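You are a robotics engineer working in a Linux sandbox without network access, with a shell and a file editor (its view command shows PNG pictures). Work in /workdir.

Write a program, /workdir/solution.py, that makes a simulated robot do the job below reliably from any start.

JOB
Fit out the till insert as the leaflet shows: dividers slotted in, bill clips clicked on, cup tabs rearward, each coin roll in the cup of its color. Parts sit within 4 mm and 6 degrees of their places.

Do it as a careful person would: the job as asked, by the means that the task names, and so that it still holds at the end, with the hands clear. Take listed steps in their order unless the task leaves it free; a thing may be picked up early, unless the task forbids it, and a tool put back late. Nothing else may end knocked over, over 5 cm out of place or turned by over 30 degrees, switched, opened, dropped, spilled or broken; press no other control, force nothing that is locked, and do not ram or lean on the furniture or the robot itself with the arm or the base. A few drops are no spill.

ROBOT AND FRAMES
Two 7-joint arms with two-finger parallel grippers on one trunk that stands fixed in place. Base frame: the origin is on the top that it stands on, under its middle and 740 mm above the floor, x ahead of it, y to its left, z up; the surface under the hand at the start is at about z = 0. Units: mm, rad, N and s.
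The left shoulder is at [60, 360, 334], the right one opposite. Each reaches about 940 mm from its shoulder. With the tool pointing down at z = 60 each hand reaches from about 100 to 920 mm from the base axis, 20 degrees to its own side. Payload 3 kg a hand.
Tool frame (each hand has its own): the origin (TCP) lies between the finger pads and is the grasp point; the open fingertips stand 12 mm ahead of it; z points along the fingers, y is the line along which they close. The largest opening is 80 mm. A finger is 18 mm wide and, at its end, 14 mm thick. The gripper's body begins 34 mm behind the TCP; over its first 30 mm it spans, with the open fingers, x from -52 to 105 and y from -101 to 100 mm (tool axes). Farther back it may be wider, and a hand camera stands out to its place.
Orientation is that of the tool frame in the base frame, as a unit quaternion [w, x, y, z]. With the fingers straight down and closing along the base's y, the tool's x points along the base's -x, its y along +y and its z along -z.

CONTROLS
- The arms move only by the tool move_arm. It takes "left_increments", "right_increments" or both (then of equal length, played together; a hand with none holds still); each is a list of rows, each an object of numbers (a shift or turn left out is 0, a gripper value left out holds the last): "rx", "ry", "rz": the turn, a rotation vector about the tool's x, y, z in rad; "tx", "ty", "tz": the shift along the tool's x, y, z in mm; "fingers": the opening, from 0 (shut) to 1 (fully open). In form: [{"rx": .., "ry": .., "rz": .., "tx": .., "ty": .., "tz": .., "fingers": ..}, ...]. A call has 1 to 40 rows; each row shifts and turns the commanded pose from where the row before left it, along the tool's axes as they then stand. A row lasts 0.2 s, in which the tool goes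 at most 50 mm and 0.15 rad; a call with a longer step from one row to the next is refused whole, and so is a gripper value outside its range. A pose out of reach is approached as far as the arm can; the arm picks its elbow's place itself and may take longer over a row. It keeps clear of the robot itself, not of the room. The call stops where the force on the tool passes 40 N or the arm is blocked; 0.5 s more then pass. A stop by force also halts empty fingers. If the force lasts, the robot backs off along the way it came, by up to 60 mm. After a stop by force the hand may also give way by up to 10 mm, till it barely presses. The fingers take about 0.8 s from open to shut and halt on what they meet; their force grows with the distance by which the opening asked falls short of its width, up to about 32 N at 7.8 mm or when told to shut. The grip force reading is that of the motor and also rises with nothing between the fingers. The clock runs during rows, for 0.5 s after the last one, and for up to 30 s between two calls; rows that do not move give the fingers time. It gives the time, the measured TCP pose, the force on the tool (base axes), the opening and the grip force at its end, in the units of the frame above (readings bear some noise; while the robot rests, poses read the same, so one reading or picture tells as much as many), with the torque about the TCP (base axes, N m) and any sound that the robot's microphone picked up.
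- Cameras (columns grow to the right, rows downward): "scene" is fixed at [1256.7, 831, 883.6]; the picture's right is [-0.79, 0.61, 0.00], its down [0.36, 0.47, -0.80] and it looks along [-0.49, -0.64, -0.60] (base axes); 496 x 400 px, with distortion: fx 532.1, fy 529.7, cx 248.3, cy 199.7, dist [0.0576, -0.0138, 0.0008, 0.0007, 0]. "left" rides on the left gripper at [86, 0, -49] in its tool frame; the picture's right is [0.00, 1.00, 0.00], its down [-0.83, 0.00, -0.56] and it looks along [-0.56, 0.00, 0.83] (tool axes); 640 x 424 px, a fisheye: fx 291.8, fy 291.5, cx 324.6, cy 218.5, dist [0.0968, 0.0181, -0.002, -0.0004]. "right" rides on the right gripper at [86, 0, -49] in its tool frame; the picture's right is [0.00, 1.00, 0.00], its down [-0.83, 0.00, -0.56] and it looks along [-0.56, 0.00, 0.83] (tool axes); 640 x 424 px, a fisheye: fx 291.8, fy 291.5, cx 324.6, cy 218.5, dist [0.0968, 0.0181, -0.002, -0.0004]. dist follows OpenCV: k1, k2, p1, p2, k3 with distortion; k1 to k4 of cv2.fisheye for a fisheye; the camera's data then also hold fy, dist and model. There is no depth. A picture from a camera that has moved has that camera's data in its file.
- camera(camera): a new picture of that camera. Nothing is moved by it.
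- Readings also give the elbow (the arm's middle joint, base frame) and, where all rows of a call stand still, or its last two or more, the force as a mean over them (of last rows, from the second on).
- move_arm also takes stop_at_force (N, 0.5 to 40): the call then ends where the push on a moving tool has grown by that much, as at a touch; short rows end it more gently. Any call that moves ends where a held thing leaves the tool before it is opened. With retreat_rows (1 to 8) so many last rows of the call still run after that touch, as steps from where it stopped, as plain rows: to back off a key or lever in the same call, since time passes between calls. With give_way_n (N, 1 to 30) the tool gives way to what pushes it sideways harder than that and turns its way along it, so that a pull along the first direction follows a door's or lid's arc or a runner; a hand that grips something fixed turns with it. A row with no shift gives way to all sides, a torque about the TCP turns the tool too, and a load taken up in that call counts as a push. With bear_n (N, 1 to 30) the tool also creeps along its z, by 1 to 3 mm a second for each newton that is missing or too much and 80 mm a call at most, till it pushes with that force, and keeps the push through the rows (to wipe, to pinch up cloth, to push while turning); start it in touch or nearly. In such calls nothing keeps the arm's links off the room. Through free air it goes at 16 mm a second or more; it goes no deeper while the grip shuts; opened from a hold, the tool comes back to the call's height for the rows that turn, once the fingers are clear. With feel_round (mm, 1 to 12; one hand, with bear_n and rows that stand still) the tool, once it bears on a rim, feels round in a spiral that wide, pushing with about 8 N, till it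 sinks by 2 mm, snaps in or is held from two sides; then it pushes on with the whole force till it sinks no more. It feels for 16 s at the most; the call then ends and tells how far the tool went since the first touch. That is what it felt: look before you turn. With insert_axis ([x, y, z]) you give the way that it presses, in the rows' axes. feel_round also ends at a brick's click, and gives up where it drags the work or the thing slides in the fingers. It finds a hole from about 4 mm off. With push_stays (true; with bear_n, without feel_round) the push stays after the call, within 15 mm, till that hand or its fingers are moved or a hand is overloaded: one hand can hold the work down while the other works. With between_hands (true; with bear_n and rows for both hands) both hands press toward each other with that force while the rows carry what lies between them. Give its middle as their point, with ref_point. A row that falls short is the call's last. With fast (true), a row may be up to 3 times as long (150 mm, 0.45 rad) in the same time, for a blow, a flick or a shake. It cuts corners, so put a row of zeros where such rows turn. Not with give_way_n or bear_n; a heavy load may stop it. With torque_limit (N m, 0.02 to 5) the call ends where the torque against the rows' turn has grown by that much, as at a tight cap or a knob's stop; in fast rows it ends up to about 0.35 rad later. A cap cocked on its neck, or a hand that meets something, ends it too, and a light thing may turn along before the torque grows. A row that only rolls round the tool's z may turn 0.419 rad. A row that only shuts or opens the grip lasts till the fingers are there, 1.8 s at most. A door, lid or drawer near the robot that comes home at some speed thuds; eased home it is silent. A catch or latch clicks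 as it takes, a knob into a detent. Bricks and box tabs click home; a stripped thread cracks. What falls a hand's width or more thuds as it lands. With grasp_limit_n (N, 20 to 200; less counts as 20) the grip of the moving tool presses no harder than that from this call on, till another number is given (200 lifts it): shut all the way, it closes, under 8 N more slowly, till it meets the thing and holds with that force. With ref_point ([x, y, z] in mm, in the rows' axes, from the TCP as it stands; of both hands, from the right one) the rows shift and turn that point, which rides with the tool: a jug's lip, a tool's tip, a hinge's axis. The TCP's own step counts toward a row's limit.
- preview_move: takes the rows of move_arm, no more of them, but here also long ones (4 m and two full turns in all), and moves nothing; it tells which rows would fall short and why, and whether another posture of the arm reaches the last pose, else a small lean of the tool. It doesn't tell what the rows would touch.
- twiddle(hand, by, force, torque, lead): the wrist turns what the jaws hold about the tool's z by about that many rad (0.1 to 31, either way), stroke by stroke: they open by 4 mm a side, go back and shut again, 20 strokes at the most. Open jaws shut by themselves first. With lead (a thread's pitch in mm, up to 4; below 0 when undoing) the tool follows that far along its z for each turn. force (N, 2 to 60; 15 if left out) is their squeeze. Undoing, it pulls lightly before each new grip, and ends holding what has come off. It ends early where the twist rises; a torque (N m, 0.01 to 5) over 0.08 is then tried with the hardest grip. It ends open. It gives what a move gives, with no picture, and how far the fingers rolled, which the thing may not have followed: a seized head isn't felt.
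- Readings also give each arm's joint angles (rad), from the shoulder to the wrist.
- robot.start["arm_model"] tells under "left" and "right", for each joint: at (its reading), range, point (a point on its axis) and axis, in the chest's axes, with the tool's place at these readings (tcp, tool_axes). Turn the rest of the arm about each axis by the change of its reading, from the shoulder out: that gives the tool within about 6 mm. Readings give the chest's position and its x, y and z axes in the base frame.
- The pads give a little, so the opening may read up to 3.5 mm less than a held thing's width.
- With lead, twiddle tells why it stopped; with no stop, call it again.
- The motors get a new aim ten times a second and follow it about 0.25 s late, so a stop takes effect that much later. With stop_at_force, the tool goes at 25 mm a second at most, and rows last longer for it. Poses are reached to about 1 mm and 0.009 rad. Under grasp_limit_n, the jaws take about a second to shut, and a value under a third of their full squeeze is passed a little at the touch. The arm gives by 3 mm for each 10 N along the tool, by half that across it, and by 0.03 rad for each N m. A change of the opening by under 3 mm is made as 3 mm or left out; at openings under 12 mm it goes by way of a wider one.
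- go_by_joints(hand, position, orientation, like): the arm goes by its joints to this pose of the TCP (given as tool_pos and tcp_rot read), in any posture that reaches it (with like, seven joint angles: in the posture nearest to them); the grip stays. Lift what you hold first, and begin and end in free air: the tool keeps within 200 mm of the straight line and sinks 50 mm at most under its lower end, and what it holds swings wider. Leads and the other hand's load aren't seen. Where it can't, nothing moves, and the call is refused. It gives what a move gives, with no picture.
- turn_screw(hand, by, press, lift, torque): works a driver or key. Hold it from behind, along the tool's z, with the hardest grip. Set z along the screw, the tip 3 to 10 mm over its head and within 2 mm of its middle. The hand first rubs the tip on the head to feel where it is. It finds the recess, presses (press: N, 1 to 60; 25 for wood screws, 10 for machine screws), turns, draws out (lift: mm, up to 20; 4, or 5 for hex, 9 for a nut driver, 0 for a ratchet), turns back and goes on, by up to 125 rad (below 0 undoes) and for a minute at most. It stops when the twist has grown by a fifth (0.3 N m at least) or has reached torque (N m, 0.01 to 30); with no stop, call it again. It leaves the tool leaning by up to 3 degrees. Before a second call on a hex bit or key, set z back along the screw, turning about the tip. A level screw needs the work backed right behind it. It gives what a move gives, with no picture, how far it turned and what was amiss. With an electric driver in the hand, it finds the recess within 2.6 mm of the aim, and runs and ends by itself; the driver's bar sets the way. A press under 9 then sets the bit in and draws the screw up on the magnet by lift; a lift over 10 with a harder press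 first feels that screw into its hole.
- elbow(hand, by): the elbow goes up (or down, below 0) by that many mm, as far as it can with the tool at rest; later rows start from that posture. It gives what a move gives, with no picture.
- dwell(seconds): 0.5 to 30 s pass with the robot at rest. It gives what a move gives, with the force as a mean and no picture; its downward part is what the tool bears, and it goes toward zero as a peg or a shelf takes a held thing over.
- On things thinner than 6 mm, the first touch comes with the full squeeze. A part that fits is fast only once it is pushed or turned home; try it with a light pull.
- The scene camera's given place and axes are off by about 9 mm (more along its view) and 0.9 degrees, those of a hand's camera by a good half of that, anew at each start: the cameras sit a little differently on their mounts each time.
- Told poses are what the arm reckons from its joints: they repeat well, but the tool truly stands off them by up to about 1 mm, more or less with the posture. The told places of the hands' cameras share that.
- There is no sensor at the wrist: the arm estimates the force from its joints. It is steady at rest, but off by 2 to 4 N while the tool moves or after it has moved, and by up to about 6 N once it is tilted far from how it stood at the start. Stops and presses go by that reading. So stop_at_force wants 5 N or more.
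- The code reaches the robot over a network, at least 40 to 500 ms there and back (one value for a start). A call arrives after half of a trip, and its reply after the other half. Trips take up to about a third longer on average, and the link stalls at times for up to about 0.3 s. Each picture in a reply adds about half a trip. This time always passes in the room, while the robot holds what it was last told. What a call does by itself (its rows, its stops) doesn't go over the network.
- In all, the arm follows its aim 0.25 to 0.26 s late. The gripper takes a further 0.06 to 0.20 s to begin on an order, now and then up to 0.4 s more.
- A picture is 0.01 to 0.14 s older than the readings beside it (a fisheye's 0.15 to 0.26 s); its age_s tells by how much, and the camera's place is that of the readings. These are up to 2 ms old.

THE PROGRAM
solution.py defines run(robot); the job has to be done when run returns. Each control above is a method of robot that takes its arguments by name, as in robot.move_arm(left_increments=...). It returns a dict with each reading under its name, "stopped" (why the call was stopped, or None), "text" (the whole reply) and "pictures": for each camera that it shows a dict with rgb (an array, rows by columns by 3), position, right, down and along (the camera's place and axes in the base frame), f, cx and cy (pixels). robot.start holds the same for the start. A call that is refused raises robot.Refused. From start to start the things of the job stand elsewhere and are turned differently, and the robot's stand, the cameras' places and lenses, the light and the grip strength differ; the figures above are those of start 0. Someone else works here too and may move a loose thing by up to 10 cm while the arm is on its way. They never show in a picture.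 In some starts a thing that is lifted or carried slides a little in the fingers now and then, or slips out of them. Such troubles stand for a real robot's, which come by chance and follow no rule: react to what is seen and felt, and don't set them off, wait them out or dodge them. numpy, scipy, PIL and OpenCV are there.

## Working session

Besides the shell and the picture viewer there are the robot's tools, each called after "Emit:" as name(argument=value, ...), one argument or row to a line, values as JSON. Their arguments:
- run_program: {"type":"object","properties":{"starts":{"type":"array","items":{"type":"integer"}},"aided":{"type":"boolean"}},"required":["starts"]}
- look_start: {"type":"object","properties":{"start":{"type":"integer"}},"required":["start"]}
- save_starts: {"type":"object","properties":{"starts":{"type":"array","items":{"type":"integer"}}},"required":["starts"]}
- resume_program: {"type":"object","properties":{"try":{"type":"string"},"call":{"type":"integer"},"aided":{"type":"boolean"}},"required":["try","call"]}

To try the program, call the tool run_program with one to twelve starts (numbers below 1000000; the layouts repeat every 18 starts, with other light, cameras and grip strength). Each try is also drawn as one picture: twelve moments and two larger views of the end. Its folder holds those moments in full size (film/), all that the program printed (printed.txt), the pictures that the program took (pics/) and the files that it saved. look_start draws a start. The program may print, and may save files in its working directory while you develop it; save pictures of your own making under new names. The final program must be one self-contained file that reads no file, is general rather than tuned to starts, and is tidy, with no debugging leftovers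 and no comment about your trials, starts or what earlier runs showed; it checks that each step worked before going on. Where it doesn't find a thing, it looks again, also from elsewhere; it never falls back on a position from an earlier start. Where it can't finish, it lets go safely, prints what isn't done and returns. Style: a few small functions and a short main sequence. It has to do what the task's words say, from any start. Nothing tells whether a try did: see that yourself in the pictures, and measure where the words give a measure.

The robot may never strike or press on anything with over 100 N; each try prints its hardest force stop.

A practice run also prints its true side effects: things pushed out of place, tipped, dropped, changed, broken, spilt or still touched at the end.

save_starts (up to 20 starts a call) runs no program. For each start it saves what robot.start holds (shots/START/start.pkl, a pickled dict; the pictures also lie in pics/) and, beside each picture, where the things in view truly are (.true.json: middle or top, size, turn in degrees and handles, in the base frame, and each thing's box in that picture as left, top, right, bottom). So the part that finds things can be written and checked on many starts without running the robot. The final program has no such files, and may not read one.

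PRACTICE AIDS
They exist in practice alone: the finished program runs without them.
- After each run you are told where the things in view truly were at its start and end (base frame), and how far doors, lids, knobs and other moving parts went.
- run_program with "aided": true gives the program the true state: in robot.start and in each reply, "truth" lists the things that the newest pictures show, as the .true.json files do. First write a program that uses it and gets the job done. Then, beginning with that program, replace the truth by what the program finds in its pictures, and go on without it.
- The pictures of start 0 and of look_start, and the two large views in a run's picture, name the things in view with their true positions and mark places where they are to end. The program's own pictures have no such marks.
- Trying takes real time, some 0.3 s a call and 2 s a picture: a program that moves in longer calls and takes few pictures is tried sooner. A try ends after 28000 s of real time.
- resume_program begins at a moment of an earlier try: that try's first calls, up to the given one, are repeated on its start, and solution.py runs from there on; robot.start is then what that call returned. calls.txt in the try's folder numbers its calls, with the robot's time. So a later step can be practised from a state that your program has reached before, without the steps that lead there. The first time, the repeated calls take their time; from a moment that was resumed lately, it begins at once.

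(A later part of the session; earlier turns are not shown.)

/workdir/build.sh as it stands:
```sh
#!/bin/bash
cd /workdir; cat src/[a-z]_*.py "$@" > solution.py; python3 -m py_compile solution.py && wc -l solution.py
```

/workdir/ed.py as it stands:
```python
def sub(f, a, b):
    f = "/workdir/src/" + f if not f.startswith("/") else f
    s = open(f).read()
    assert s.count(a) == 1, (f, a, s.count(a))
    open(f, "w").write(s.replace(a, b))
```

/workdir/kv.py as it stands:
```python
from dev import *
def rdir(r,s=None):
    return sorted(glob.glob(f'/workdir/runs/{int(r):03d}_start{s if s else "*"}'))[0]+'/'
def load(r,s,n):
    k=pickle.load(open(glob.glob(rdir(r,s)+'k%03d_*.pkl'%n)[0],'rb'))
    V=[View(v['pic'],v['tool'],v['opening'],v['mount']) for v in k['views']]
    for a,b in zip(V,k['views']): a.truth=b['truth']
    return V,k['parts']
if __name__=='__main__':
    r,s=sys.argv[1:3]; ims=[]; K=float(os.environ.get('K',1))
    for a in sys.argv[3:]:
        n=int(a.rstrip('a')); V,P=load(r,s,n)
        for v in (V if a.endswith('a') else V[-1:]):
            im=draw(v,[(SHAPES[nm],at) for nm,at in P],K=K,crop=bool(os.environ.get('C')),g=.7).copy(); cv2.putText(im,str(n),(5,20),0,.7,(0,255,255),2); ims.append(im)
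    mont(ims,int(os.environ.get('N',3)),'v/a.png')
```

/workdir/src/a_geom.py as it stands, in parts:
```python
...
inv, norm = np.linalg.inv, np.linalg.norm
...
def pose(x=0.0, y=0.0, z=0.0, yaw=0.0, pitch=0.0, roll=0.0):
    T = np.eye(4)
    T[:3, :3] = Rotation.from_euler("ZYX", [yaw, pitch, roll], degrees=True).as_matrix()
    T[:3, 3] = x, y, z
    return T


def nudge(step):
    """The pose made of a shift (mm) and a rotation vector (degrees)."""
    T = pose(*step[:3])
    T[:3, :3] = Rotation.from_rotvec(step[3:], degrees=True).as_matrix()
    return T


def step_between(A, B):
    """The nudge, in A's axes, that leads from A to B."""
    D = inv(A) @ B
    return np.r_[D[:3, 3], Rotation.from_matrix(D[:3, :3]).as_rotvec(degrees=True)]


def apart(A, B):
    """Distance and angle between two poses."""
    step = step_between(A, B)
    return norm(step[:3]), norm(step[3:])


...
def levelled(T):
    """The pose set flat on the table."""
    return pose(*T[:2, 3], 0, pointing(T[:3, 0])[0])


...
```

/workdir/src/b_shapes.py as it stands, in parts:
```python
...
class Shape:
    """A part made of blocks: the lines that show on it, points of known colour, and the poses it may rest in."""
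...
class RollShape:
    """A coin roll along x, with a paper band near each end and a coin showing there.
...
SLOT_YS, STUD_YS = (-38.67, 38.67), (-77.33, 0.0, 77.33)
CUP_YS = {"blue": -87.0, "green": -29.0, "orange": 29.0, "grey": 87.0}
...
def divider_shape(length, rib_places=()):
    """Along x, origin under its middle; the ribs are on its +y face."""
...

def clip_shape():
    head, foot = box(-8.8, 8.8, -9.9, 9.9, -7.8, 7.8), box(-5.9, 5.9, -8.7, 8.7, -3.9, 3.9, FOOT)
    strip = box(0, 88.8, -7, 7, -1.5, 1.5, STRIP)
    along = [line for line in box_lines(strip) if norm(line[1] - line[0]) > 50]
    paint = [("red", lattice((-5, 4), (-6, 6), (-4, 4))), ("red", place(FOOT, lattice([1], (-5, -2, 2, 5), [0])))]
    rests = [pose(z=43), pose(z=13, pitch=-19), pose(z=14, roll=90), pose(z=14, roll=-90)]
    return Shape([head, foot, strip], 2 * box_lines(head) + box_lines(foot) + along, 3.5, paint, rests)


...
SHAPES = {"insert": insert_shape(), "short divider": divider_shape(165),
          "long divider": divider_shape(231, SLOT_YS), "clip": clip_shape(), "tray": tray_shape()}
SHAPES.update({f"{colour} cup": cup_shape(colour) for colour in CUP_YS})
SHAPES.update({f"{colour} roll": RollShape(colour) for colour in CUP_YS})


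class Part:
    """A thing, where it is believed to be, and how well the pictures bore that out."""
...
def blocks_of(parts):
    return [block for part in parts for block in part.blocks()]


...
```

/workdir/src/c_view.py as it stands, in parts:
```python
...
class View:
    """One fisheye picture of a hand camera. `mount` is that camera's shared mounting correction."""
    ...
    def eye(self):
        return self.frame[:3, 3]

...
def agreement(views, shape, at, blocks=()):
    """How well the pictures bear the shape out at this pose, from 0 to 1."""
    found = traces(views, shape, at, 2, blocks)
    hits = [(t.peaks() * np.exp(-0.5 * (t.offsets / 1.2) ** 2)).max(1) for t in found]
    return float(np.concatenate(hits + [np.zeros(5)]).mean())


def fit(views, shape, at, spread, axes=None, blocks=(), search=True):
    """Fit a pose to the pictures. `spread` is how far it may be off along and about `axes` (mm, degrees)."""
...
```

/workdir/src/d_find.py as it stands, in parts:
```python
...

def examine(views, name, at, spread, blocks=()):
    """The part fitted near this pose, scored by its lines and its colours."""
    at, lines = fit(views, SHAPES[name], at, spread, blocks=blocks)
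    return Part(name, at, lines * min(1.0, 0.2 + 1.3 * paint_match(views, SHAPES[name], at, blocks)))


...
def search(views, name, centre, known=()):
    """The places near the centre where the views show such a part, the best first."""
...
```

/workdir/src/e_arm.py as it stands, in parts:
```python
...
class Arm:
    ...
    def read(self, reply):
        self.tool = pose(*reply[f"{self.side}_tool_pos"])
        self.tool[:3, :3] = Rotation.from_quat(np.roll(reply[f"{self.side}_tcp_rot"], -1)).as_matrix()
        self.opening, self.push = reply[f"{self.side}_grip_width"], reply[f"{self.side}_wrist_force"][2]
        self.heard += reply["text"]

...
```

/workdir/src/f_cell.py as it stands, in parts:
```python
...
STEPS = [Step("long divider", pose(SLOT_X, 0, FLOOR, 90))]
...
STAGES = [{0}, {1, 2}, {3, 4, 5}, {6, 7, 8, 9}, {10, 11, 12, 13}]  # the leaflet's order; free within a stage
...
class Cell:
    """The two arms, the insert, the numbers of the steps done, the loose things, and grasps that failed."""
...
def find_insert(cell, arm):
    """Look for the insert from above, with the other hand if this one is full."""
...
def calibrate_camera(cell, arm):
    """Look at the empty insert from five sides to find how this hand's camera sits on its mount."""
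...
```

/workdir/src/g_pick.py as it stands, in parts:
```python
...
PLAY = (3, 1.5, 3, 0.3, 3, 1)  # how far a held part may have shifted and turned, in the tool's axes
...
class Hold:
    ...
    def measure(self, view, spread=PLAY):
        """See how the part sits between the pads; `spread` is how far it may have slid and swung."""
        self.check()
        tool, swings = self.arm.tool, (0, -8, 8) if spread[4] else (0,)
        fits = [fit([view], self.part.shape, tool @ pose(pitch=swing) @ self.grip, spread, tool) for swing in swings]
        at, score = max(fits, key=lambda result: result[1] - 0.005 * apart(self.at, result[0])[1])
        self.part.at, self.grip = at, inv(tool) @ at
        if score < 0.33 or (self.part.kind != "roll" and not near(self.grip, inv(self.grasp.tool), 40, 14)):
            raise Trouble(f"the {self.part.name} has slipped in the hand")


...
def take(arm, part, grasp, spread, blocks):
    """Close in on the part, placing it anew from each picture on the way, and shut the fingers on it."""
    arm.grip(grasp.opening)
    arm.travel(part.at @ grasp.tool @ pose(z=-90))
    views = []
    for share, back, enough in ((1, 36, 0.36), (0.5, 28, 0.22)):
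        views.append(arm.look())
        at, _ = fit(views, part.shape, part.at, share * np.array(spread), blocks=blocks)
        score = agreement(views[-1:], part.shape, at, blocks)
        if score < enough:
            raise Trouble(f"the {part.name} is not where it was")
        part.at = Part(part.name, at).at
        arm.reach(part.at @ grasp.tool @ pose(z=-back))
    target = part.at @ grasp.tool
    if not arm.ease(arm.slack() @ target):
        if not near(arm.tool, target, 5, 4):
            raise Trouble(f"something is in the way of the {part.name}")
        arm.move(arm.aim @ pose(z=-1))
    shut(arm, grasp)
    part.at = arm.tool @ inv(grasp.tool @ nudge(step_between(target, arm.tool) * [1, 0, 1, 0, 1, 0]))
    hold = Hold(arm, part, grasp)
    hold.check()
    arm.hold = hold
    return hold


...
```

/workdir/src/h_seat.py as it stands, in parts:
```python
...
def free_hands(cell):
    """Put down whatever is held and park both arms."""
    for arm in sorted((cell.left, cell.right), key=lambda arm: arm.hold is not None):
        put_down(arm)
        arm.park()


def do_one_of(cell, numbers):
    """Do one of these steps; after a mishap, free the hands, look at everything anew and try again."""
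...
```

```bash
cd /workdir; cat > t_hand2.py <<'E'
from kv import *
import re
from multiprocessing import Pool
def one(d):
    out=[]
    if not os.path.exists(d+'/log.txt'): return out
    r,s=re.findall(r'\d+',d); L=open(d+'/log.txt').read().split('\n'); last=None
    for i,l in enumerate(L):
        m=re.search(r'in hand (.*) ([\d.]+) \[(.*)\] w',l)
        if not m: continue
        name,sc,step=m[1],float(m[2]),np.array(m[3].split(),float); n=int(L[i+1].split()[3])
        k=pickle.load(open(glob.glob(d+'/k%03d_*.pkl'%n)[0],'rb')); v=k['views'][0]; at=k['parts'][0][1]; tool=v['tool']
        if v['opening']>33: last=n; continue
        if 'divider' in name and last==n-1: continue
        spread=(0,2.2,0,.1,0,.5) if 'divider' in name else PLAY
        V=[View(v['pic'],tool,v['opening'],v['mount'])]; before=inv(nudge(step))@inv(tool)@at
        best=max((fit(V,SHAPES[name],tool@pose(y=y*spread[1])@before,spread,tool) for y in (-1,1)),key=lambda x:x[1]-0.005*apart(tool@before,x[0])[1])
        s0=agreement(V,SHAPES[name],at); dd=step_between(np.eye(4),inv(tool)@best[0]@inv(inv(tool)@at))
        if best[1]-0.005*apart(tool@before,best[0])[1]>s0-0.005*apart(tool@before,at)[1]: out.append((f'{r}:{s}:{n}',name,s0,best[1],step,dd))
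        else: out.append((f'{r}:{s}:{n}',name,s0,s0,step,np.zeros(6)))
    return out
if __name__=='__main__':
    with Pool(3) as p: R=sum(p.map(one,sorted(glob.glob('runs/02[58]_*')+glob.glob('runs/03[012]_*'))),[])
    print(len(R))
    for x in R:
        if norm(x[5][:3])>1.2 or norm(x[5][3:])>2 or x[3]-x[2]>.08: print(*x[:2],'%.2f %.2f'%x[2:4],x[4],x[5])
    for kind in ('long divider','short divider','clip','cup','roll'):
        A=np.array([x[3] for x in R if x[1].endswith(kind)]); Y=np.array([x[4][1]+x[5][1] for x in R if x[1].endswith(kind)]); print(kind,len(A),np.sort(A)[:8],'y',np.percentile(abs(Y),[50,90,100]))
E
nproc; time python3 t_hand2.py
```

```text
2
570
025:36:38 clip 0.72 0.73 [-2.5 -0.3  1.4 -0.   2.1  0.1] [ 1.35  0.17 -0.56 -0.   -1.55 -0.12]
025:37:48 clip 0.62 0.67 [-1.8 -0.8  0.8  0.  -0.4  0.1] [ 1.2  -0.12 -0.3  -0.01 -1.55  0.07]
025:37:109 orange roll 0.56 0.61 [-1.3  0.9  1.5 -0.   1.6  0.4] [ 0.52  0.37 -1.13 -0.   -1.74 -0.62]
025:42:53 clip 0.81 0.82 [-1.2 -0.2  0.  -0.   1.1  0.5] [ 2.71  0.04 -0.95 -0.03 -1.55 -0.05]
025:49:38 clip 0.77 0.77 [ 0.9 -0.9  0.1 -0.  -2.3  0.2] [-2.3  -0.13  0.69 -0.02  2.12  0.09]
025:49:79 blue roll 0.19 0.22 [-0.7  0.  -0.5 -0.  -0.5  0.1] [ 0.84 -0.59  0.96 -0.01  2.03 -0.  ]
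025:50:38 clip 0.79 0.79 [-2.9  0.5  1.1 -0.1  3.2  0.7] [ 2.62  0.21 -0.9   0.08 -2.93 -0.15]
025:50:93 grey roll 0.57 0.57 [-1.1 -0.3  2.1  0.   2.  -0.3] [ 0.76 -0.23 -1.54 -0.   -2.29  0.38]
028:51:38 clip 0.75 0.79 [-0.5  1.5  1.  -0.  -1.1  0.3] [-2.63  0.16  0.9  -0.    1.87 -0.15]
028:51:74 blue roll 0.66 0.68 [-0.8  0.6  1.4 -0.   2.3  0.3] [ 0.75  0.03 -1.63 -0.01 -2.28 -0.07]
028:51:96 orange roll 0.61 0.61 [ 0.  -0.8  1.4  0.   2.  -0.2] [ 0.86 -0.35 -1.71  0.   -2.25  0.53]
028:52:32 clip 0.69 0.70 [-3.4  0.7  1.  -0.1  2.3  0.5] [ 2.59  0.19 -0.82  0.09 -3.04 -0.14]
028:53:91 blue roll 0.63 0.68 [-0.3 -0.5  1.7  0.   2.2 -0. ] [ 0.69  0.11 -1.67  0.01 -2.32 -0.16]
028:55:101 orange roll 0.61 0.62 [-0.7  1.2  2.2 -0.  -0.   0.2] [-0.76  0.17  1.61 -0.    2.44 -0.3 ]
028:56:32 clip 0.72 0.76 [-2.1 -1.2  1.8  0.   0.2 -0.3] [ 1.43 -0.09 -0.02  0.02 -1.54  0.03]
028:57:101 orange roll 0.56 0.61 [-0.9  1.1  2.9 -0.   0.6  0.3] [-0.6   0.18  1.37 -0.    2.03 -0.29]
030:49:101 orange roll 0.64 0.64 [-0.5  1.1  2.4 -0.   2.6  0.6] [ 0.68  0.34 -1.7   0.   -2.84 -0.53]
030:58:96 orange roll 0.64 0.64 [-1.7  0.6  1.  -0.   2.5  0.3] [ 0.81  0.03 -2.08 -0.01 -2.5  -0.07]
030:59:6 long divider 0.33 0.70 [-0.  -1.5 -0.  -0.  -0.   0.1] [-0.01  4.01 -0.   -0.   -0.    0.02]
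030:59:12 long divider 0.34 0.51 [ 0.  -0.3 -0.   0.  -0.   0.5] [ 0.    4.19 -0.   -0.   -0.   -0.47]
030:59:17 long divider 0.38 0.50 [ 0.   0.1  0.   0.   0.  -0.2] [ 0.    4.01  0.    0.   -0.    0.14]
030:59:23 long divider 0.34 0.53 [ 0.  -0.2 -0.  -0.  -0.   0.5] [-0.01  4.24 -0.   -0.   -0.   -0.27]
030:59:28 long divider 0.34 0.50 [ 0.  -0.   0.   0.   0.  -0.1] [-0.    4.04 -0.   -0.    0.    0.11]
030:59:34 long divider 0.36 0.55 [-0.   0.6  0.  -0.  -0.   0.2] [-0.01  4.04 -0.   -0.   -0.   -0.04]
030:59:133 orange roll 0.57 0.58 [-0.9  1.   5.1 -0.   2.2  0.3] [ 0.93 -0.19 -1.93 -0.   -3.24  0.25]
030:60:36 clip 0.68 0.72 [-1.5  0.6 -0.8  0.  -0.4 -0.2] [ 1.47 -0.07  0.07 -0.01  0.16  0.1 ]
030:60:78 grey cup 0.62 0.74 [ 1.9  0.6  4.5 -0.   1.3  0.1] [-1.96 -0.13  2.59 -0.09 -1.65 -0.07]
030:61:38 clip 0.75 0.78 [ 0.7 -1.  -0.1 -0.  -1.5  0.3] [-2.25 -0.    0.83 -0.02  2.23 -0.01]
030:62:33 clip 0.74 0.79 [-2.   1.1  1.  -0.   1.2  0.1] [ 2.59  0.29 -0.9  -0.01 -1.31 -0.2 ]
030:63:42 clip 0.82 0.83 [-1.7 -0.1  0.9 -0.   0.3  0.1] [ 2.21  0.08 -0.73 -0.01 -1.5  -0.09]
031:64:92 orange roll 0.59 0.61 [ 0.   1.6  0.2 -0.  -0.3  0.2] [-0.97  0.23  2.15 -0.01  2.8  -0.34]
031:66:33 clip 0.75 0.75 [ 1.4  0.7 -0.2 -0.  -3.2 -0.7] [-3.28  0.12  1.36  0.05  3.35 -0.08]
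031:66:39 clip 0.76 0.78 [-2.3  0.7  1.   0.   0.5 -0.3] [ 1.88  0.02 -0.68 -0.   -1.3  -0.02]
031:68:44 clip 0.77 0.80 [-1.9  1.4  0.6 -0.   1.1  0.1] [ 1.42  0.03 -0.3  -0.02 -0.86 -0.04]
031:68:101 orange roll 0.65 0.65 [-0.5 -1.1  1.3  0.   2.6  0. ] [ 1.2   0.49 -1.74 -0.   -2.51 -0.63]
031:70:39 clip 0.73 0.75 [-0.2  0.7  0.6 -0.  -0.9  0. ] [-2.12  0.15  0.81  0.01  1.57 -0.13]
031:70:48 clip 0.78 0.80 [-0.5 -0.2 -0.6  0.   1.2  0.1] [ 1.84 -0.1  -0.01 -0.   -0.59  0.11]
031:71:74 blue cup 0.53 0.53 [ 4.1  0.2  4.2 -0.   2.   0.2] [ 0.62 -0.02 -0.71 -0.02 -2.5  -0.05]
031:71:94 grey cup 0.70 0.73 [ 0.7  0.1  2.6 -0.  -0.1 -0.1] [-0.97  0.    1.32 -0.05 -0.86 -0.08]
032:62:32 clip 0.73 0.75 [-0.2  1.6  1.  -0.  -0.8  0. ] [-2.24  0.07  0.76 -0.    2.01 -0.1 ]
032:64:104 orange roll 0.60 0.61 [-0.7  1.8  2.5 -0.   2.5  0.3] [ 1.27 -0.22 -2.3  -0.01 -2.76  0.3 ]
032:68:108 orange roll 0.56 0.62 [-1.4 -1.1  0.5  0.  -0.3  0. ] [-0.61 -0.16  2.29 -0.    2.87  0.21]
032:69:38 clip 0.72 0.73 [-2.2 -1.1  1.2  0.   1.4 -0.1] [ 1.84 -0.13 -0.49 -0.01 -2.01  0.14]
032:70:32 clip 0.75 0.76 [-2.9  1.1  2.   0.   2.8 -0.5] [ 2.97 -0.03 -0.95  0.   -3.77  0.02]
032:70:102 orange roll 0.62 0.67 [ 0.1 -0.9  1.1  0.   2.6 -0.1] [ 0.58  0.23 -1.08  0.   -2.04 -0.42]
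long divider 48 [0.42 0.5  0.5  0.5  0.51 0.53 0.55 0.56] y [0.6  2.93 4.64]
short divider 81 [0.41 0.47 0.47 0.49 0.51 0.51 0.52 0.52] y [1.03 1.6  2.1 ]
clip 123 [0.54 0.64 0.67 0.7  0.7  0.71 0.72 0.72] y [0.8  1.5  1.99]
cup 162 [0.53 0.57 0.62 0.64 0.65 0.65 0.65 0.66] y [0.25 0.6  0.98]
roll 156 [0.22 0.55 0.55 0.56 0.57 0.57 0.57 0.58] y [0.5  1.39 2.21]
real	0m21.752s
user	0m37.006s
sys	0m4.726s
```

```bash
cd /workdir; python3 - <<'E'
from ed import sub
sub("b_shapes.py",'''def clip_shape():''','''def rib_tops_shape():
    """The short lines across the tops of the long divider's ribs, which tell its two faces apart."""
    lines = [np.array([[x + off, y, 35] for y in (2.5, 8)]) for x in SLOT_YS for off in (-5.6, -3, 3, 5.6)]
    return Shape(divider_shape(231).blocks, lines, 1.2, [], [])


def clip_shape():''')
sub("b_shapes.py",'''SHAPES.update({f"{colour} roll": RollShape(colour) for colour in CUP_YS})
''','''SHAPES.update({f"{colour} roll": RollShape(colour) for colour in CUP_YS})
RIB_TOPS = rib_tops_shape()
''')
sub("d_find.py",'''def examine(views, name, at, spread, blocks=()):
    """The part fitted near this pose, scored by its lines and its colours."""
    at, lines = fit(views, SHAPES[name], at, spread, blocks=blocks)
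''','''def ribs_match(views, at, blocks):
    """How well the long divider's ribs show on the face where this pose has them."""
    return max(agreement(views, RIB_TOPS, at @ pose(x), blocks) for x in (-3, -1.5, 0, 1.5, 3))


def examine(views, name, at, spread, blocks=()):
    """The part fitted near this pose, scored by its lines and its colours."""
    at, lines = fit(views, SHAPES[name], at, spread, blocks=blocks)
    if name == "long divider":
        at = max((at, at @ pose(yaw=180)), key=lambda way_round: ribs_match(views, way_round, blocks))
''')
sub("g_pick.py",'''        tool, swings = self.arm.tool, (0, -8, 8) if spread[4] else (0,)
        fits = [fit([view], self.part.shape, tool @ pose(pitch=swing) @ self.grip, spread, tool) for swing in swings]
''','''        tool, starts = self.arm.tool, [pose(pitch=8 * k) if spread[4] else pose(y=spread[1] * k) for k in (0, -1, 1)]
        fits = [fit([view], self.part.shape, tool @ start @ self.grip, spread, tool) for start in starts]
''')
E
python3 rp.py
cat > t_rib4.py <<'E'
from kv import *
import re
M=[]
for d in sorted(glob.glob('runs/02[58]_*')+glob.glob('runs/03[012]_*')):
    r,s=re.findall(r'\d+',d); L=open(d+'/log.txt').read().split('\n')
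    idx=[i for i,l in enumerate(L) if 'home? long divider' in l and l.endswith('True')]
    if len(idx)<2: continue
    i=idx[-1]; n=int(L[i+1].split()[3]); V,P=load(r,s,n)
    ins=[int(l.split()[3]) for l in L[:i] if 'kept' in l and l.endswith('insert')][-1]; I=levelled(load(r,s,ins)[1][0][1])
    B=blocks_of([Part(st.name,I@st.seat) for st in STEPS[1:]]+[Part('insert',I)])
    M.append((ribs_match(V,P[0][1],B),ribs_match(V,P[0][1]@pose(yaw=180),B),len(V),f'{r}:{s}:{n}'))
for m in sorted(M,key=lambda m:m[0]-m[1])[:6]: print('%.2f %.2f'%m[:2],*m[2:])
print(len(M),np.mean([m[:2] for m in M],0))
E
python3 t_rib4.py
```

```text
<542.2 68.8 -0.1 | -0.8 0.0 -0.0> [ 1.06  2.8  -0.7   0.63  0.39  0.58]
(59, 63, 66) 0.525 <449.8 352.5 6.9 | 89.6 0.3 -1.2> 0.594 flipped 0.402 <450.0 352.6 7.2 | 89.6 0.5 -1.5>
(59, 63, 66) 0.119 <512.9 189.3 0.0 | -0.6 -0.4 -0.1> 0.337 flipped 0.12 <512.9 188.8 -0.4 | -0.6 -0.4 -0.4>
(70, 73, 76) 0.345 <680.3 63.8 1.1 | 88.4 0.7 -0.3> 0.275 flipped 0.365 <680.3 64.5 0.9 | 88.1 1.1 -0.2>
(70, 73, 76) 0.141 <543.8 -49.4 -0.0 | -0.8 -0.1 -0.2> 0.355 flipped 0.155 <543.1 -49.5 -0.3 | -0.8 -0.1 -0.3>
(92, 96, 99) 0.624 <445.3 351.7 3.7 | 90.0 -0.3 0.6> 0.599 flipped 0.619 <445.2 351.8 3.4 | 90.0 -0.4 1.0>
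(92, 96, 99) 0.206 <632.1 275.8 3.2 | 177.9 -1.0 0.5> 0.623 flipped 0.143 <632.4 276.8 4.0 | 178.3 -0.9 0.7>
0.41 0.03 2 032:70:107
0.43 0.02 2 032:64:115
0.43 0.01 2 032:65:104
0.43 0.01 2 032:62:107
0.44 0.01 2 032:71:113
0.46 0.02 2 032:66:101
7 [0.44 0.01]
```

```bash
cd /workdir; cat exp.sh; ./build.sh dbg.py
```

```text
#!/bin/bash
# exp.sh tail.py : src + dbg + experiment that redefines _run
cd /workdir; cat src/[a-z]_*.py dbg.py "$1" > solution.py; python3 -m py_compile solution.py
1392 solution.py
```

Emit:
run_program(
  starts=[1010,59,41,71],
  aided=true,
)

```text
start 1010: the program ran to its end; ended at 900 s after 589 calls; force stops 0; side effects: none; picture: runs/034_start1010/film.png
truly, at the start (base frame, mm): till insert middle [543.0, 69.0, 22.0], turned 90.0 degrees; long divider middle [447.0, 350.0, 22.0], turned 90.0 degrees; short divider middle [605.0, 239.0, 22.0], turned -180.0 degrees; short divider middle [605.0, 279.0, 22.0], turned -180.0 degrees; nickel cup middle [578.0, -213.0, 31.0], turned 104.0 degrees; nickel roll middle [470.0, -148.0, 15.0], turned 90.0 degrees; dime cup middle [582.0, -311.0, 31.0], turned 66.0 degrees; dime roll middle [524.0, 451.0, 13.0], turned 90.0 degrees; quarter cup middle [465.0, -325.0, 31.0], turned 92.0 degrees; quarter roll middle [521.0, 342.0, 16.0], turned 130.0 degrees; dollar cup middle [465.0, -237.0, 31.0], turned 95.0 degrees; dollar roll middle [600.0, -148.0, 18.0], turned 90.0 degrees; bill clip middle [640.0, 337.0, 27.0], turned 90.0 degrees; bill clip middle [640.0, 395.0, 27.0], turned 90.0 degrees; bill clip middle [639.0, 453.0, 27.0], turned 90.0 degrees; divider tray middle [564.0, 351.0, 17.0], turned 90.0 degrees
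truly, at the end (base frame, mm): till insert middle [539.0, 71.0, 22.0], turned 90.0 degrees; long divider middle [581.0, 71.0, 22.0], turned 90.0 degrees; short divider middle [499.0, 32.0, 22.0], turned 180.0 degrees; short divider middle [499.0, 109.0, 22.0], turned 180.0 degrees; nickel cup middle [633.0, -16.0, 31.0], turned 90.0 degrees; nickel roll middle [634.0, -18.0, 19.0], turned -90.0 degrees; dime cup middle [634.0, 42.0, 31.0], turned 90.0 degrees; dime roll middle [635.0, 42.0, 18.0], turned 90.0 degrees; quarter cup middle [634.0, 101.0, 31.0], turned 90.0 degrees; quarter roll middle [634.0, 101.0, 21.0], turned 90.0 degrees; dollar cup middle [634.0, 158.0, 31.0], turned 90.0 degrees; dollar roll middle [634.0, 157.0, 22.0], turned 89.0 degrees; bill clip middle [453.0, -6.0, 29.0], turned 90.0 degrees; bill clip middle [453.0, 71.0, 29.0], turned 90.0 degrees; bill clip middle [453.0, 148.0, 29.0], turned 89.0 degrees; divider tray middle [564.0, 352.0, 17.0], turned 90.0 degrees
Done.
VERDICT divider x3 1.2mm 0deg; cup x4 1.0mm 0deg; roll x4 2.0mm 1deg; clip x3 0.3mm 1deg;

start 59: the program ran to its end; ended at 993 s after 626 calls; force stops 0; side effects: none; picture: runs/034_start59/film.png
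truly, at the start (base frame, mm): till insert middle [507.0, 47.0, 22.0], turned 92.0 degrees; long divider middle [430.0, 338.0, 22.0], turned 91.0 degrees; short divider middle [589.0, 228.0, 22.0], turned -179.0 degrees; short divider middle [589.0, 268.0, 22.0], turned -179.0 degrees; nickel cup middle [595.0, -237.0, 31.0], turned 86.0 degrees; nickel roll middle [470.0, -148.0, 15.0], turned 90.0 degrees; dime cup middle [595.0, -325.0, 31.0], turned 89.0 degrees; dime roll middle [509.0, 323.0, 13.0], turned -113.0 degrees; quarter cup middle [465.0, -325.0, 31.0], turned 92.0 degrees; quarter roll middle [507.0, 379.0, 16.0], turned 91.0 degrees; dollar cup middle [465.0, -237.0, 31.0], turned 95.0 degrees; dollar roll middle [600.0, -148.0, 18.0], turned 90.0 degrees; bill clip middle [623.0, 325.0, 27.0], turned 91.0 degrees; bill clip middle [623.0, 383.0, 27.0], turned 91.0 degrees; bill clip middle [562.0, 476.0, 19.0], turned -14.0 degrees; divider tray middle [548.0, 339.0, 17.0], turned 91.0 degrees
truly, at the end (base frame, mm): till insert middle [507.0, 47.0, 22.0], turned 92.0 degrees; long divider middle [550.0, 47.0, 22.0], turned 92.0 degrees; short divider middle [468.0, 6.0, 22.0], turned -179.0 degrees; short divider middle [467.0, 84.0, 22.0], turned -179.0 degrees; nickel cup middle [604.0, -37.0, 31.0], turned 91.0 degrees; nickel roll middle [604.0, -39.0, 19.0], turned 91.0 degrees; dime cup middle [601.0, 20.0, 31.0], turned 92.0 degrees; dime roll middle [603.0, 20.0, 18.0], turned -88.0 degrees; quarter cup middle [601.0, 80.0, 31.0], turned 92.0 degrees; quarter roll middle [601.0, 79.0, 21.0], turned 92.0 degrees; dollar cup middle [599.0, 136.0, 31.0], turned 91.0 degrees; dollar roll middle [600.0, 136.0, 22.0], turned 91.0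 degrees; bill clip middle [421.0, 44.0, 29.0], turned 91.0 degrees; bill clip middle [423.0, -32.0, 29.0], turned 92.0 degrees; bill clip middle [419.0, 122.0, 29.0], turned 92.0 degrees; divider tray middle [548.0, 340.0, 17.0], turned 91.0 degrees
Done.
VERDICT divider x3 2.3mm 1deg; cup x4 2.4mm 1deg; roll x4 1.8mm 1deg; clip x3 1.5mm 1deg;

start 41: the program ran to its end; ended at 1038 s after 624 calls; force stops 0; side effects: none; picture: runs/034_start41/film.png
truly, at the start (base frame, mm): till insert middle [507.0, 47.0, 22.0], turned 92.0 degrees; long divider middle [430.0, 338.0, 22.0], turned 91.0 degrees; short divider middle [589.0, 228.0, 22.0], turned -179.0 degrees; short divider middle [589.0, 268.0, 22.0], turned -179.0 degrees; nickel cup middle [595.0, -237.0, 31.0], turned 86.0 degrees; nickel roll middle [470.0, -148.0, 15.0], turned 90.0 degrees; dime cup middle [595.0, -325.0, 31.0], turned 89.0 degrees; dime roll middle [509.0, 323.0, 13.0], turned -113.0 degrees; quarter cup middle [465.0, -325.0, 31.0], turned 92.0 degrees; quarter roll middle [507.0, 379.0, 16.0], turned 91.0 degrees; dollar cup middle [465.0, -237.0, 31.0], turned 95.0 degrees; dollar roll middle [600.0, -148.0, 18.0], turned 90.0 degrees; bill clip middle [623.0, 325.0, 27.0], turned 91.0 degrees; bill clip middle [623.0, 383.0, 27.0], turned 91.0 degrees; bill clip middle [562.0, 476.0, 19.0], turned -14.0 degrees; divider tray middle [548.0, 339.0, 17.0], turned 91.0 degrees
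truly, at the end (base frame, mm): till insert middle [506.0, 48.0, 22.0], turned 92.0 degrees; long divider middle [549.0, 50.0, 22.0], turned 92.0 degrees; short divider middle [465.0, 86.0, 22.0], turned -178.0 degrees; short divider middle [467.0, 8.0, 22.0], turned -178.0 degrees; nickel cup middle [603.0, -36.0, 31.0], turned 91.0 degrees; nickel roll middle [602.0, -37.0, 19.0], turned -88.0 degrees; dime cup middle [602.0, 21.0, 31.0], turned 91.0 degrees; dime roll middle [601.0, 21.0, 18.0], turned -88.0 degrees; quarter cup middle [600.0, 80.0, 31.0], turned 91.0 degrees; quarter roll middle [599.0, 80.0, 20.0], turned 92.0 degrees; dollar cup middle [598.0, 138.0, 31.0], turned 91.0 degrees; dollar roll middle [599.0, 138.0, 22.0], turned 92.0 degrees; bill clip middle [423.0, -32.0, 29.0], turned 92.0 degrees; bill clip middle [420.0, 46.0, 29.0], turned 92.0 degrees; bill clip middle [418.0, 123.0, 29.0], turned 91.0 degrees; divider tray middle [548.0, 339.0, 17.0], turned 91.0 degrees
Done.
VERDICT divider x3 1.5mm 0deg; cup x4 1.3mm 1deg; roll x4 2.4mm 0deg; clip x3 1.0mm 1deg;

start 71: the program ran to its end; ended at 1333 s after 708 calls; force stops 0; side effects: none; picture: runs/034_start71/film.png
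truly, at the start (base frame, mm): till insert middle [508.0, 43.0, 22.0], turned 90.0 degrees; long divider middle [443.0, 348.0, 22.0], turned 89.0 degrees; short divider middle [598.0, 232.0, 22.0], turned 179.0 degrees; short divider middle [598.0, 272.0, 22.0], turned 179.0 degrees; nickel cup middle [595.0, -237.0, 31.0], turned 86.0 degrees; nickel roll middle [470.0, -148.0, 15.0], turned 90.0 degrees; dime cup middle [595.0, -325.0, 31.0], turned 89.0 degrees; dime roll middle [522.0, 446.0, 13.0], turned 89.0 degrees; quarter cup middle [465.0, -325.0, 31.0], turned 92.0 degrees; quarter roll middle [521.0, 386.0, 16.0], turned 89.0 degrees; dollar cup middle [468.0, -223.0, 31.0], turned 14.0 degrees; dollar roll middle [600.0, -148.0, 18.0], turned 90.0 degrees; bill clip middle [573.0, 336.0, 14.0], turned -99.0 degrees; bill clip middle [636.0, 386.0, 27.0], turned 89.0 degrees; bill clip middle [658.0, 427.0, 14.0], turned 25.0 degrees; divider tray middle [560.0, 345.0, 17.0], turned 89.0 degrees
truly, at the end (base frame, mm): till insert middle [508.0, 44.0, 22.0], turned 90.0 degrees; long divider middle [550.0, 43.0, 22.0], turned 90.0 degrees; short divider middle [468.0, 82.0, 22.0], turned 180.0 degrees; short divider middle [467.0, 5.0, 22.0], turned 180.0 degrees; nickel cup middle [602.0, -43.0, 31.0], turned 90.0 degrees; nickel roll middle [602.0, -43.0, 19.0], turned -90.0 degrees; dime cup middle [602.0, 15.0, 31.0], turned 90.0 degrees; dime roll middle [601.0, 15.0, 17.0], turned 91.0 degrees; quarter cup middle [602.0, 72.0, 31.0], turned 91.0 degrees; quarter roll middle [601.0, 73.0, 20.0], turned 90.0 degrees; dollar cup middle [602.0, 132.0, 31.0], turned 90.0 degrees; dollar roll middle [601.0, 131.0, 22.0], turned 90.0 degrees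; bill clip middle [422.0, 44.0, 29.0], turned 90.0 degrees; bill clip middle [422.0, -33.0, 29.0], turned 91.0 degrees; bill clip middle [422.0, 121.0, 29.0], turned 90.0 degrees; divider tray middle [560.0, 344.0, 17.0], turned 89.0 degrees
Trying again: the blue cup is not in the hand.
Done.
VERDICT divider x3 1.2mm 0deg; cup x4 1.4mm 1deg; roll x4 2.2mm 1deg; clip x3 0.3mm 1deg;
```

```bash
cd /workdir; for s in 1010 59 41 71; do echo $s; grep -E "in hand long|stage \(0.50" runs/034_start$s/log.txt | cut -c1-110; done; grep -n -B22 -A10 "TROUBLE" runs/034_start71/log.txt | grep -v kept | cut -c1-170
```

```text
1010
 164 c75 in hand long divider 0.62 [0.0 -0.5 -0.0 0.0 0.0 0.8] w 3.40
 168 c78 in hand long divider 0.59 [-0.2 -0.0 -0.1 -0.0 1.2 -0.0] w 3.40
 168 c78 in hand long divider 0.63 [-0.0 -0.1 0.0 -0.0 -0.0 0.0] w 3.40
 178 c86 stage (0.50 -4 0) False [1.0 -0.2 1.4 0.0 0.1 0.1]
 239 c129 stage (0.50 -4 0) False [1.0 -0.5 1.2 -0.1 0.0 0.1]
 296 c172 stage (0.50 -4 0) True [-1.0 0.5 0.8 0.3 -0.1 -0.1]
59
 168 c74 in hand long divider 0.67 [-0.0 1.7 -0.0 -0.0 0.0 0.2] w 3.30
 172 c77 in hand long divider 0.63 [-0.1 0.0 -0.1 0.0 -0.2 -0.0] w 3.30
 172 c77 in hand long divider 0.67 [0.0 0.1 -0.0 -0.0 0.0 -0.0] w 3.30
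 181 c85 stage (0.50 -4 0) True [1.0 -0.5 0.3 0.2 0.2 0.4]
 245 c128 stage (0.50 -4 0) False [1.0 -0.3 1.1 -0.2 0.1 0.1]
 306 c171 stage (0.50 -4 0) False [1.8 -0.5 0.6 -0.3 -0.0 0.0]
41
 174 c75 in hand long divider 0.74 [0.0 1.2 0.0 0.0 -0.0 -0.1] w 3.40
 178 c78 in hand long divider 0.67 [-1.0 0.0 0.4 0.0 -0.0 -0.0] w 3.40
 178 c78 in hand long divider 0.75 [0.0 0.0 0.0 0.0 -0.0 -0.0] w 3.40
 188 c86 stage (0.50 -4 0) True [0.7 -0.4 0.0 -0.3 -0.1 -0.1]
 253 c127 stage (0.50 -4 0) True [0.1 0.1 0.2 -0.0 0.2 0.3]
 316 c169 stage (0.50 -4 0) False [0.6 0.4 0.4 -0.4 0.0 -0.1]
71
 188 c75 in hand long divider 0.69 [0.0 0.7 -0.0 -0.0 -0.0 -0.4] w 3.50
 193 c78 in hand long divider 0.52 [0.1 -0.0 -0.2 -0.0 0.3 -0.0] w 3.50
 193 c78 in hand long divider 0.67 [-0.0 -0.0 0.0 -0.0 -0.0 -0.0] w 3.50
 204 c86 stage (0.50 -4 0) True [0.6 -1.0 0.3 0.2 -0.3 0.1]
 276 c129 stage (0.50 -4 0) True [0.3 -0.3 0.6 0.2 0.1 -0.2]
 346 c172 stage (0.50 -4 0) True [-0.8 0.1 0.0 0.4 -0.1 -0.3]
213- 682 c338 let go hand_over
214- 699 c344       truth bill clip [421.0, 120.0, 52.0] 90.00 0
215- 699 c344 in hand clip 0.72 [0.5 -0.8 -0.3 0.0 -0.8 -0.2] w 19.30
217- 699 c344 insert 0.67 [0.2 2.0 0.1 0.0 0.0 0.0]
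219- 703 c346       .. move_arm stopped in row 4 (right hand): the force on the tool changed by as much as was asked; the commanded pose now lies on the row's line, as fa
220- 703 c346 down False [0.7 0.0 2.7 -0.1 -0.2 0.1]
221- 708 c351       .. move_arm None heard: snap
222- 712 c354 let go seat_part
223- 720 c359       truth bill clip [422.0, 121.0, 29.0] 90.00 0
224- 726 c362 insert 0.72 [-0.4 -1.9 -0.0 -0.0 0.0 -0.0]
226- 726 c362 home? clip 0.68 [0.2 -0.3 1.9 0.9 0.1 -0.6] True
228- 726 c362 grasp 6 blue cup 5.40 <593.6 -236.3 4.5 | -3.6 0.3 -0.2> <-39.5 0.0 51.0 | -90.0 0.0 180.0> (22 5 0)
229- 731 c366 refit blue cup 0.81 [1.6 0.3 -0.4 -0.1 -0.3 0.3]
231- 739 c371       truth nickel cup [600.0, -207.0, 31.0] 90.00 0
232- 739 c371 refit blue cup 0.23 [-0.1 -0.1 0.2 -0.1 -0.4 -0.1]
234- 747 c376 closed blue cup 0.00 [0.3 0.4 0.0 -0.1 0.1 -0.1]
235: 747 c376 TROUBLE the blue cup is not in the hand
236- 750 c378 let go put_down
237- 760 c384 find insert 0.68 <506.6 44.5 0.8 | 0.5 0.3 0.0>
238- 760 c384 find insert 0.68 <506.6 44.5 0.7 | 0.5 0.2 0.0>
239- 772 c390 insert 0.75 [0.8 -0.3 0.1 -0.0 0.0 -0.0]
241- 772 c390 home? blue cup 0.11 [-5.0 0.5 -2.3 2.2 -0.9 -0.3] False
243- 788 c399 insert 0.71 [0.1 -0.0 0.2 -0.0 0.1 0.0]
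245- 788 c399 home? blue cup 0.12 [0.8 0.5 2.6 0.2 -3.0 0.3] False
```

```bash
cd /workdir; python3 - <<'E'
import glob,re,collections,numpy as np
R=collections.defaultdict(list)
for d in sorted(glob.glob('runs/02[458]_*')+glob.glob('runs/03[0124]_*')):
    try: L=open(d+'/log.txt').read().split('\n')
    except: continue
    prev=None
    for i,l in enumerate(L):
        m=re.search(r'refit (.*) ([\d.]+) \[',l)
        if m:
            if prev is None: prev=float(m[2])
            else:
                nxt=next((x for x in L[i+1:] if 'closed' in x or 'TROUBLE' in x),'')
                R[m[1].split()[-1]].append((float(m[2]),prev,d[5:],re.sub(r'\s+',' ',nxt)[:45])); prev=None
        elif 'TROUBLE' in l: prev=None
for k,v in R.items():
    print(k,len(v))
    for x in sorted(v)[:7]: print('   ',x,round(x[0]/x[1],2))
E
```

```text
divider 170
    (0.56, 0.61, '034_start41', ' 290 c153 closed short divider 3.40 [-0.8 0.2') 0.92
    (0.56, 0.62, '031_start64', ' 213 c111 closed short divider 3.60 [-0.5 0.5') 0.9
    (0.58, 0.58, '032_start64', ' 213 c109 closed short divider 3.30 [-0.1 -0.') 1.0
    (0.6, 0.69, '024_start40', ' 214 c112 closed short divider 3.20 [-0.6 0.0') 0.87
    (0.6, 0.7, '028_start53', ' 170 c69 closed long divider 3.40 [-0.6 0.7 -') 0.86
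    (0.6, 0.7, '030_start59', ' 152 c68 closed long divider 3.30 [-0.4 -0.8 ') 0.86
    (0.6, 0.7, '034_start59', ' 156 c68 closed long divider 3.30 [0.2 -0.6 -') 0.86
clip 234
    (0.08, 0.71, '030_start61', ' 584 c274 TROUBLE the clip is not where it wa') 0.11
    (0.11, 0.53, '030_start59', ' 770 c421 TROUBLE the clip is not where it wa') 0.21
    (0.31, 0.57, '028_start53', ' 457 c234 TROUBLE the clip is not where it wa') 0.54
    (0.35, 0.48, '025_start37', ' 373 c193 TROUBLE the clip is not where it wa') 0.73
    (0.37, 0.47, '034_start59', ' 457 c274 closed clip 8.80 [0.3 -0.7 0.6 0.1 ') 0.79
    (0.38, 0.59, '032_start68', ' 399 c195 closed clip 0.00 [0.2 -0.7 -0.1 -0.') 0.64
    (0.39, 0.54, '032_start71', ' 607 c291 closed clip 9.00 [-0.1 -0.4 -0.4 0.') 0.72
cup 220
    (0.05, 0.86, '024_start45', ' 745 c344 TROUBLE the blue cup is not where i') 0.06
    (0.06, 0.76, '032_start68', '1057 c494 TROUBLE the grey cup is not where i') 0.08
    (0.07, 0.86, '025_start46', ' 628 c351 TROUBLE the blue cup is not where i') 0.08
    (0.1, 0.73, '032_start64', ' 778 c414 TROUBLE the blue cup is not where i') 0.14
    (0.11, 0.76, '024_start44', '1100 c440 TROUBLE the grey cup is not where i') 0.14
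    (0.11, 0.82, '025_start37', ' 916 c480 TROUBLE the orange cup is not where') 0.13
    (0.12, 0.83, '024_start39', ' 797 c411 TROUBLE the orange cup is not where') 0.14
roll 229
    (0.1, 0.75, '028_start56', ' 871 c507 TROUBLE the orange roll is not wher') 0.13
    (0.11, 0.71, '028_start51', ' 787 c475 TROUBLE the orange roll is not wher') 0.15
    (0.12, 0.73, '025_start49', '1090 c649 TROUBLE the orange roll is not wher') 0.16
    (0.38, 0.52, '032_start69', '1276 c801 TROUBLE something is in the way of ') 0.73
    (0.41, 0.55, '032_start69', '1407 c876 TROUBLE the fingers catch on someth') 0.75
    (0.48, 0.55, '032_start69', '1532 c942 TROUBLE the fingers catch on someth') 0.87
    (0.51, 0.58, '032_start69', '1651 c1008 TROUBLE the fingers catch on somet') 0.88
```

```bash
cd /workdir; python3 - <<'E'
import glob,re,collections,numpy as np
R=collections.defaultdict(list)
for d in sorted(glob.glob('runs/02[458]_*')+glob.glob('runs/03[0124]_*')):
    try: L=open(d+'/log.txt').read().split('\n')
    except: continue
    prev=None
    for i,l in enumerate(L):
        m=re.search(r'refit (.*) ([\d.]+) \[',l)
        if m:
            if prev is None: prev=float(m[2])
            else:
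                nxt=next((x for x in L[i+1:] if 'closed' in x or 'TROUBLE' in x),'')
                R[m[1].split()[-1]].append((float(m[2]),prev,d[5:],re.sub(r'\s+',' ',nxt)[:45])); prev=None
        elif 'TROUBLE' in l: prev=None
for k in ('cup','clip'):
    v=R[k]; print(k,len(v))
    for x in sorted(v)[7:16]: print('   ',x,round(x[0]/x[1],2))
E
grep -B8 "closed clip 0.00" runs/032_start68/log.txt | cut -c1-150
```

```text
cup 220
    (0.23, 0.81, '034_start71', ' 747 c376 closed blue cup 0.00 [0.3 0.4 0.0 -') 0.28
    (0.66, 0.7, '028_start57', '1001 c523 closed grey cup 4.20 [0.4 -0.4 0.0 ') 0.94
    (0.67, 0.72, '032_start71', '1075 c534 closed grey cup 4.40 [-0.0 -0.7 -1.') 0.93
    (0.68, 0.67, '031_start69', ' 484 c303 closed blue cup 4.20 [-0.8 -0.4 -0.') 1.01
    (0.69, 0.69, '032_start69', ' 492 c307 closed blue cup 4.20 [0.4 -0.1 -0.3') 1.0
    (0.7, 0.71, '028_start57', ' 883 c455 closed green cup 4.30 [-0.3 0.0 -0.') 0.99
    (0.7, 0.72, '024_start42', '1145 c542 closed grey cup 4.60 [0.1 -0.8 -0.3') 0.97
    (0.7, 0.72, '031_start70', ' 569 c364 closed green cup 4.30 [0.1 -0.3 0.0') 0.97
    (0.7, 0.77, '028_start57', ' 942 c489 closed orange cup 4.30 [0.4 -0.2 0.') 0.91
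clip 234
    (0.41, 0.5, '024_start37', ' 384 c198 closed clip 9.00 [0.4 0.3 -0.5 0.1 ') 0.82
    (0.42, 0.51, '031_start65', ' 486 c274 closed clip 8.80 [0.9 -0.2 -0.2 -0.') 0.82
    (0.43, 0.48, '025_start37', ' 711 c358 closed clip 9.00 [0.3 0.1 -1.2 0.1 ') 0.9
    (0.43, 0.59, '031_start71', ' 535 c274 closed clip 9.00 [0.6 -0.8 -0.1 -0.') 0.73
    (0.45, 0.51, '028_start53', ' 846 c395 closed clip 8.70 [0.2 -0.2 -0.7 0.1') 0.88
    (0.45, 0.58, '034_start41', ' 475 c271 closed clip 8.80 [0.0 0.0 0.4 0.1 0') 0.78
    (0.5, 0.52, '024_start41', ' 586 c307 closed clip 8.80 [-0.4 -0.0 1.3 0.1') 0.96
    (0.51, 0.64, '028_start55', ' 478 c261 closed clip 9.20 [-0.5 0.2 -0.2 0.4') 0.8
    (0.54, 0.51, '034_start71', ' 456 c234 closed clip 9.00 [0.0 0.6 -0.3 -0.2') 1.06
 378 c183    kept 28 insert
 378 c183 home? short divider 0.76 [0.7 0.4 -0.2 0.1 0.1 0.1] True
 378 c183    kept 29 home
 378 c183 grasp 3 clip 5.09 <583.1 342.1 60.8 | 87.4 -18.9 -3.4> <0.0 0.0 8.0 | -0.0 0.0 180.0> (34 20 0)
 385 c187 refit clip 0.59 [3.6 4.3 -1.4 -0.8 0.1 -0.5]
 385 c187    kept 30 refit
 394 c192 refit clip 0.38 [0.1 -0.0 0.3 -0.0 0.0 -0.1]
 394 c192    kept 31 refit
 399 c195 closed clip 0.00 [0.2 -0.7 -0.1 -0.0 -0.2 -0.5]
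```

```bash
cd /workdir; python3 - <<'E'
from ed import sub
sub("g_pick.py","(0.5, 28, 0.22)","(0.5, 28, 0.28)")
E
cat > x4.py <<'E'

_choose = choose
_once = []
def choose(cell, numbers):
    if not _once:
        _once.append(1)
        for p in cell.loose:
            if p.name == "long divider": p.at = p.at @ pose(yaw=180)
    return _choose(cell, numbers)
def _run(robot):
    cell = Cell(robot)
    find_insert(cell, cell.left)
    for arm in (cell.left, cell.right): calibrate_camera(cell, arm)
    try:
        for stage in STAGES[:2]:
            while stage - cell.done: do_one_of(cell, stage - cell.done)
    except Trouble as t: print("gave up", t)
    free_hands(cell); print(cell.done)
E
./exp.sh x4.py
```

```text
(no output)
```

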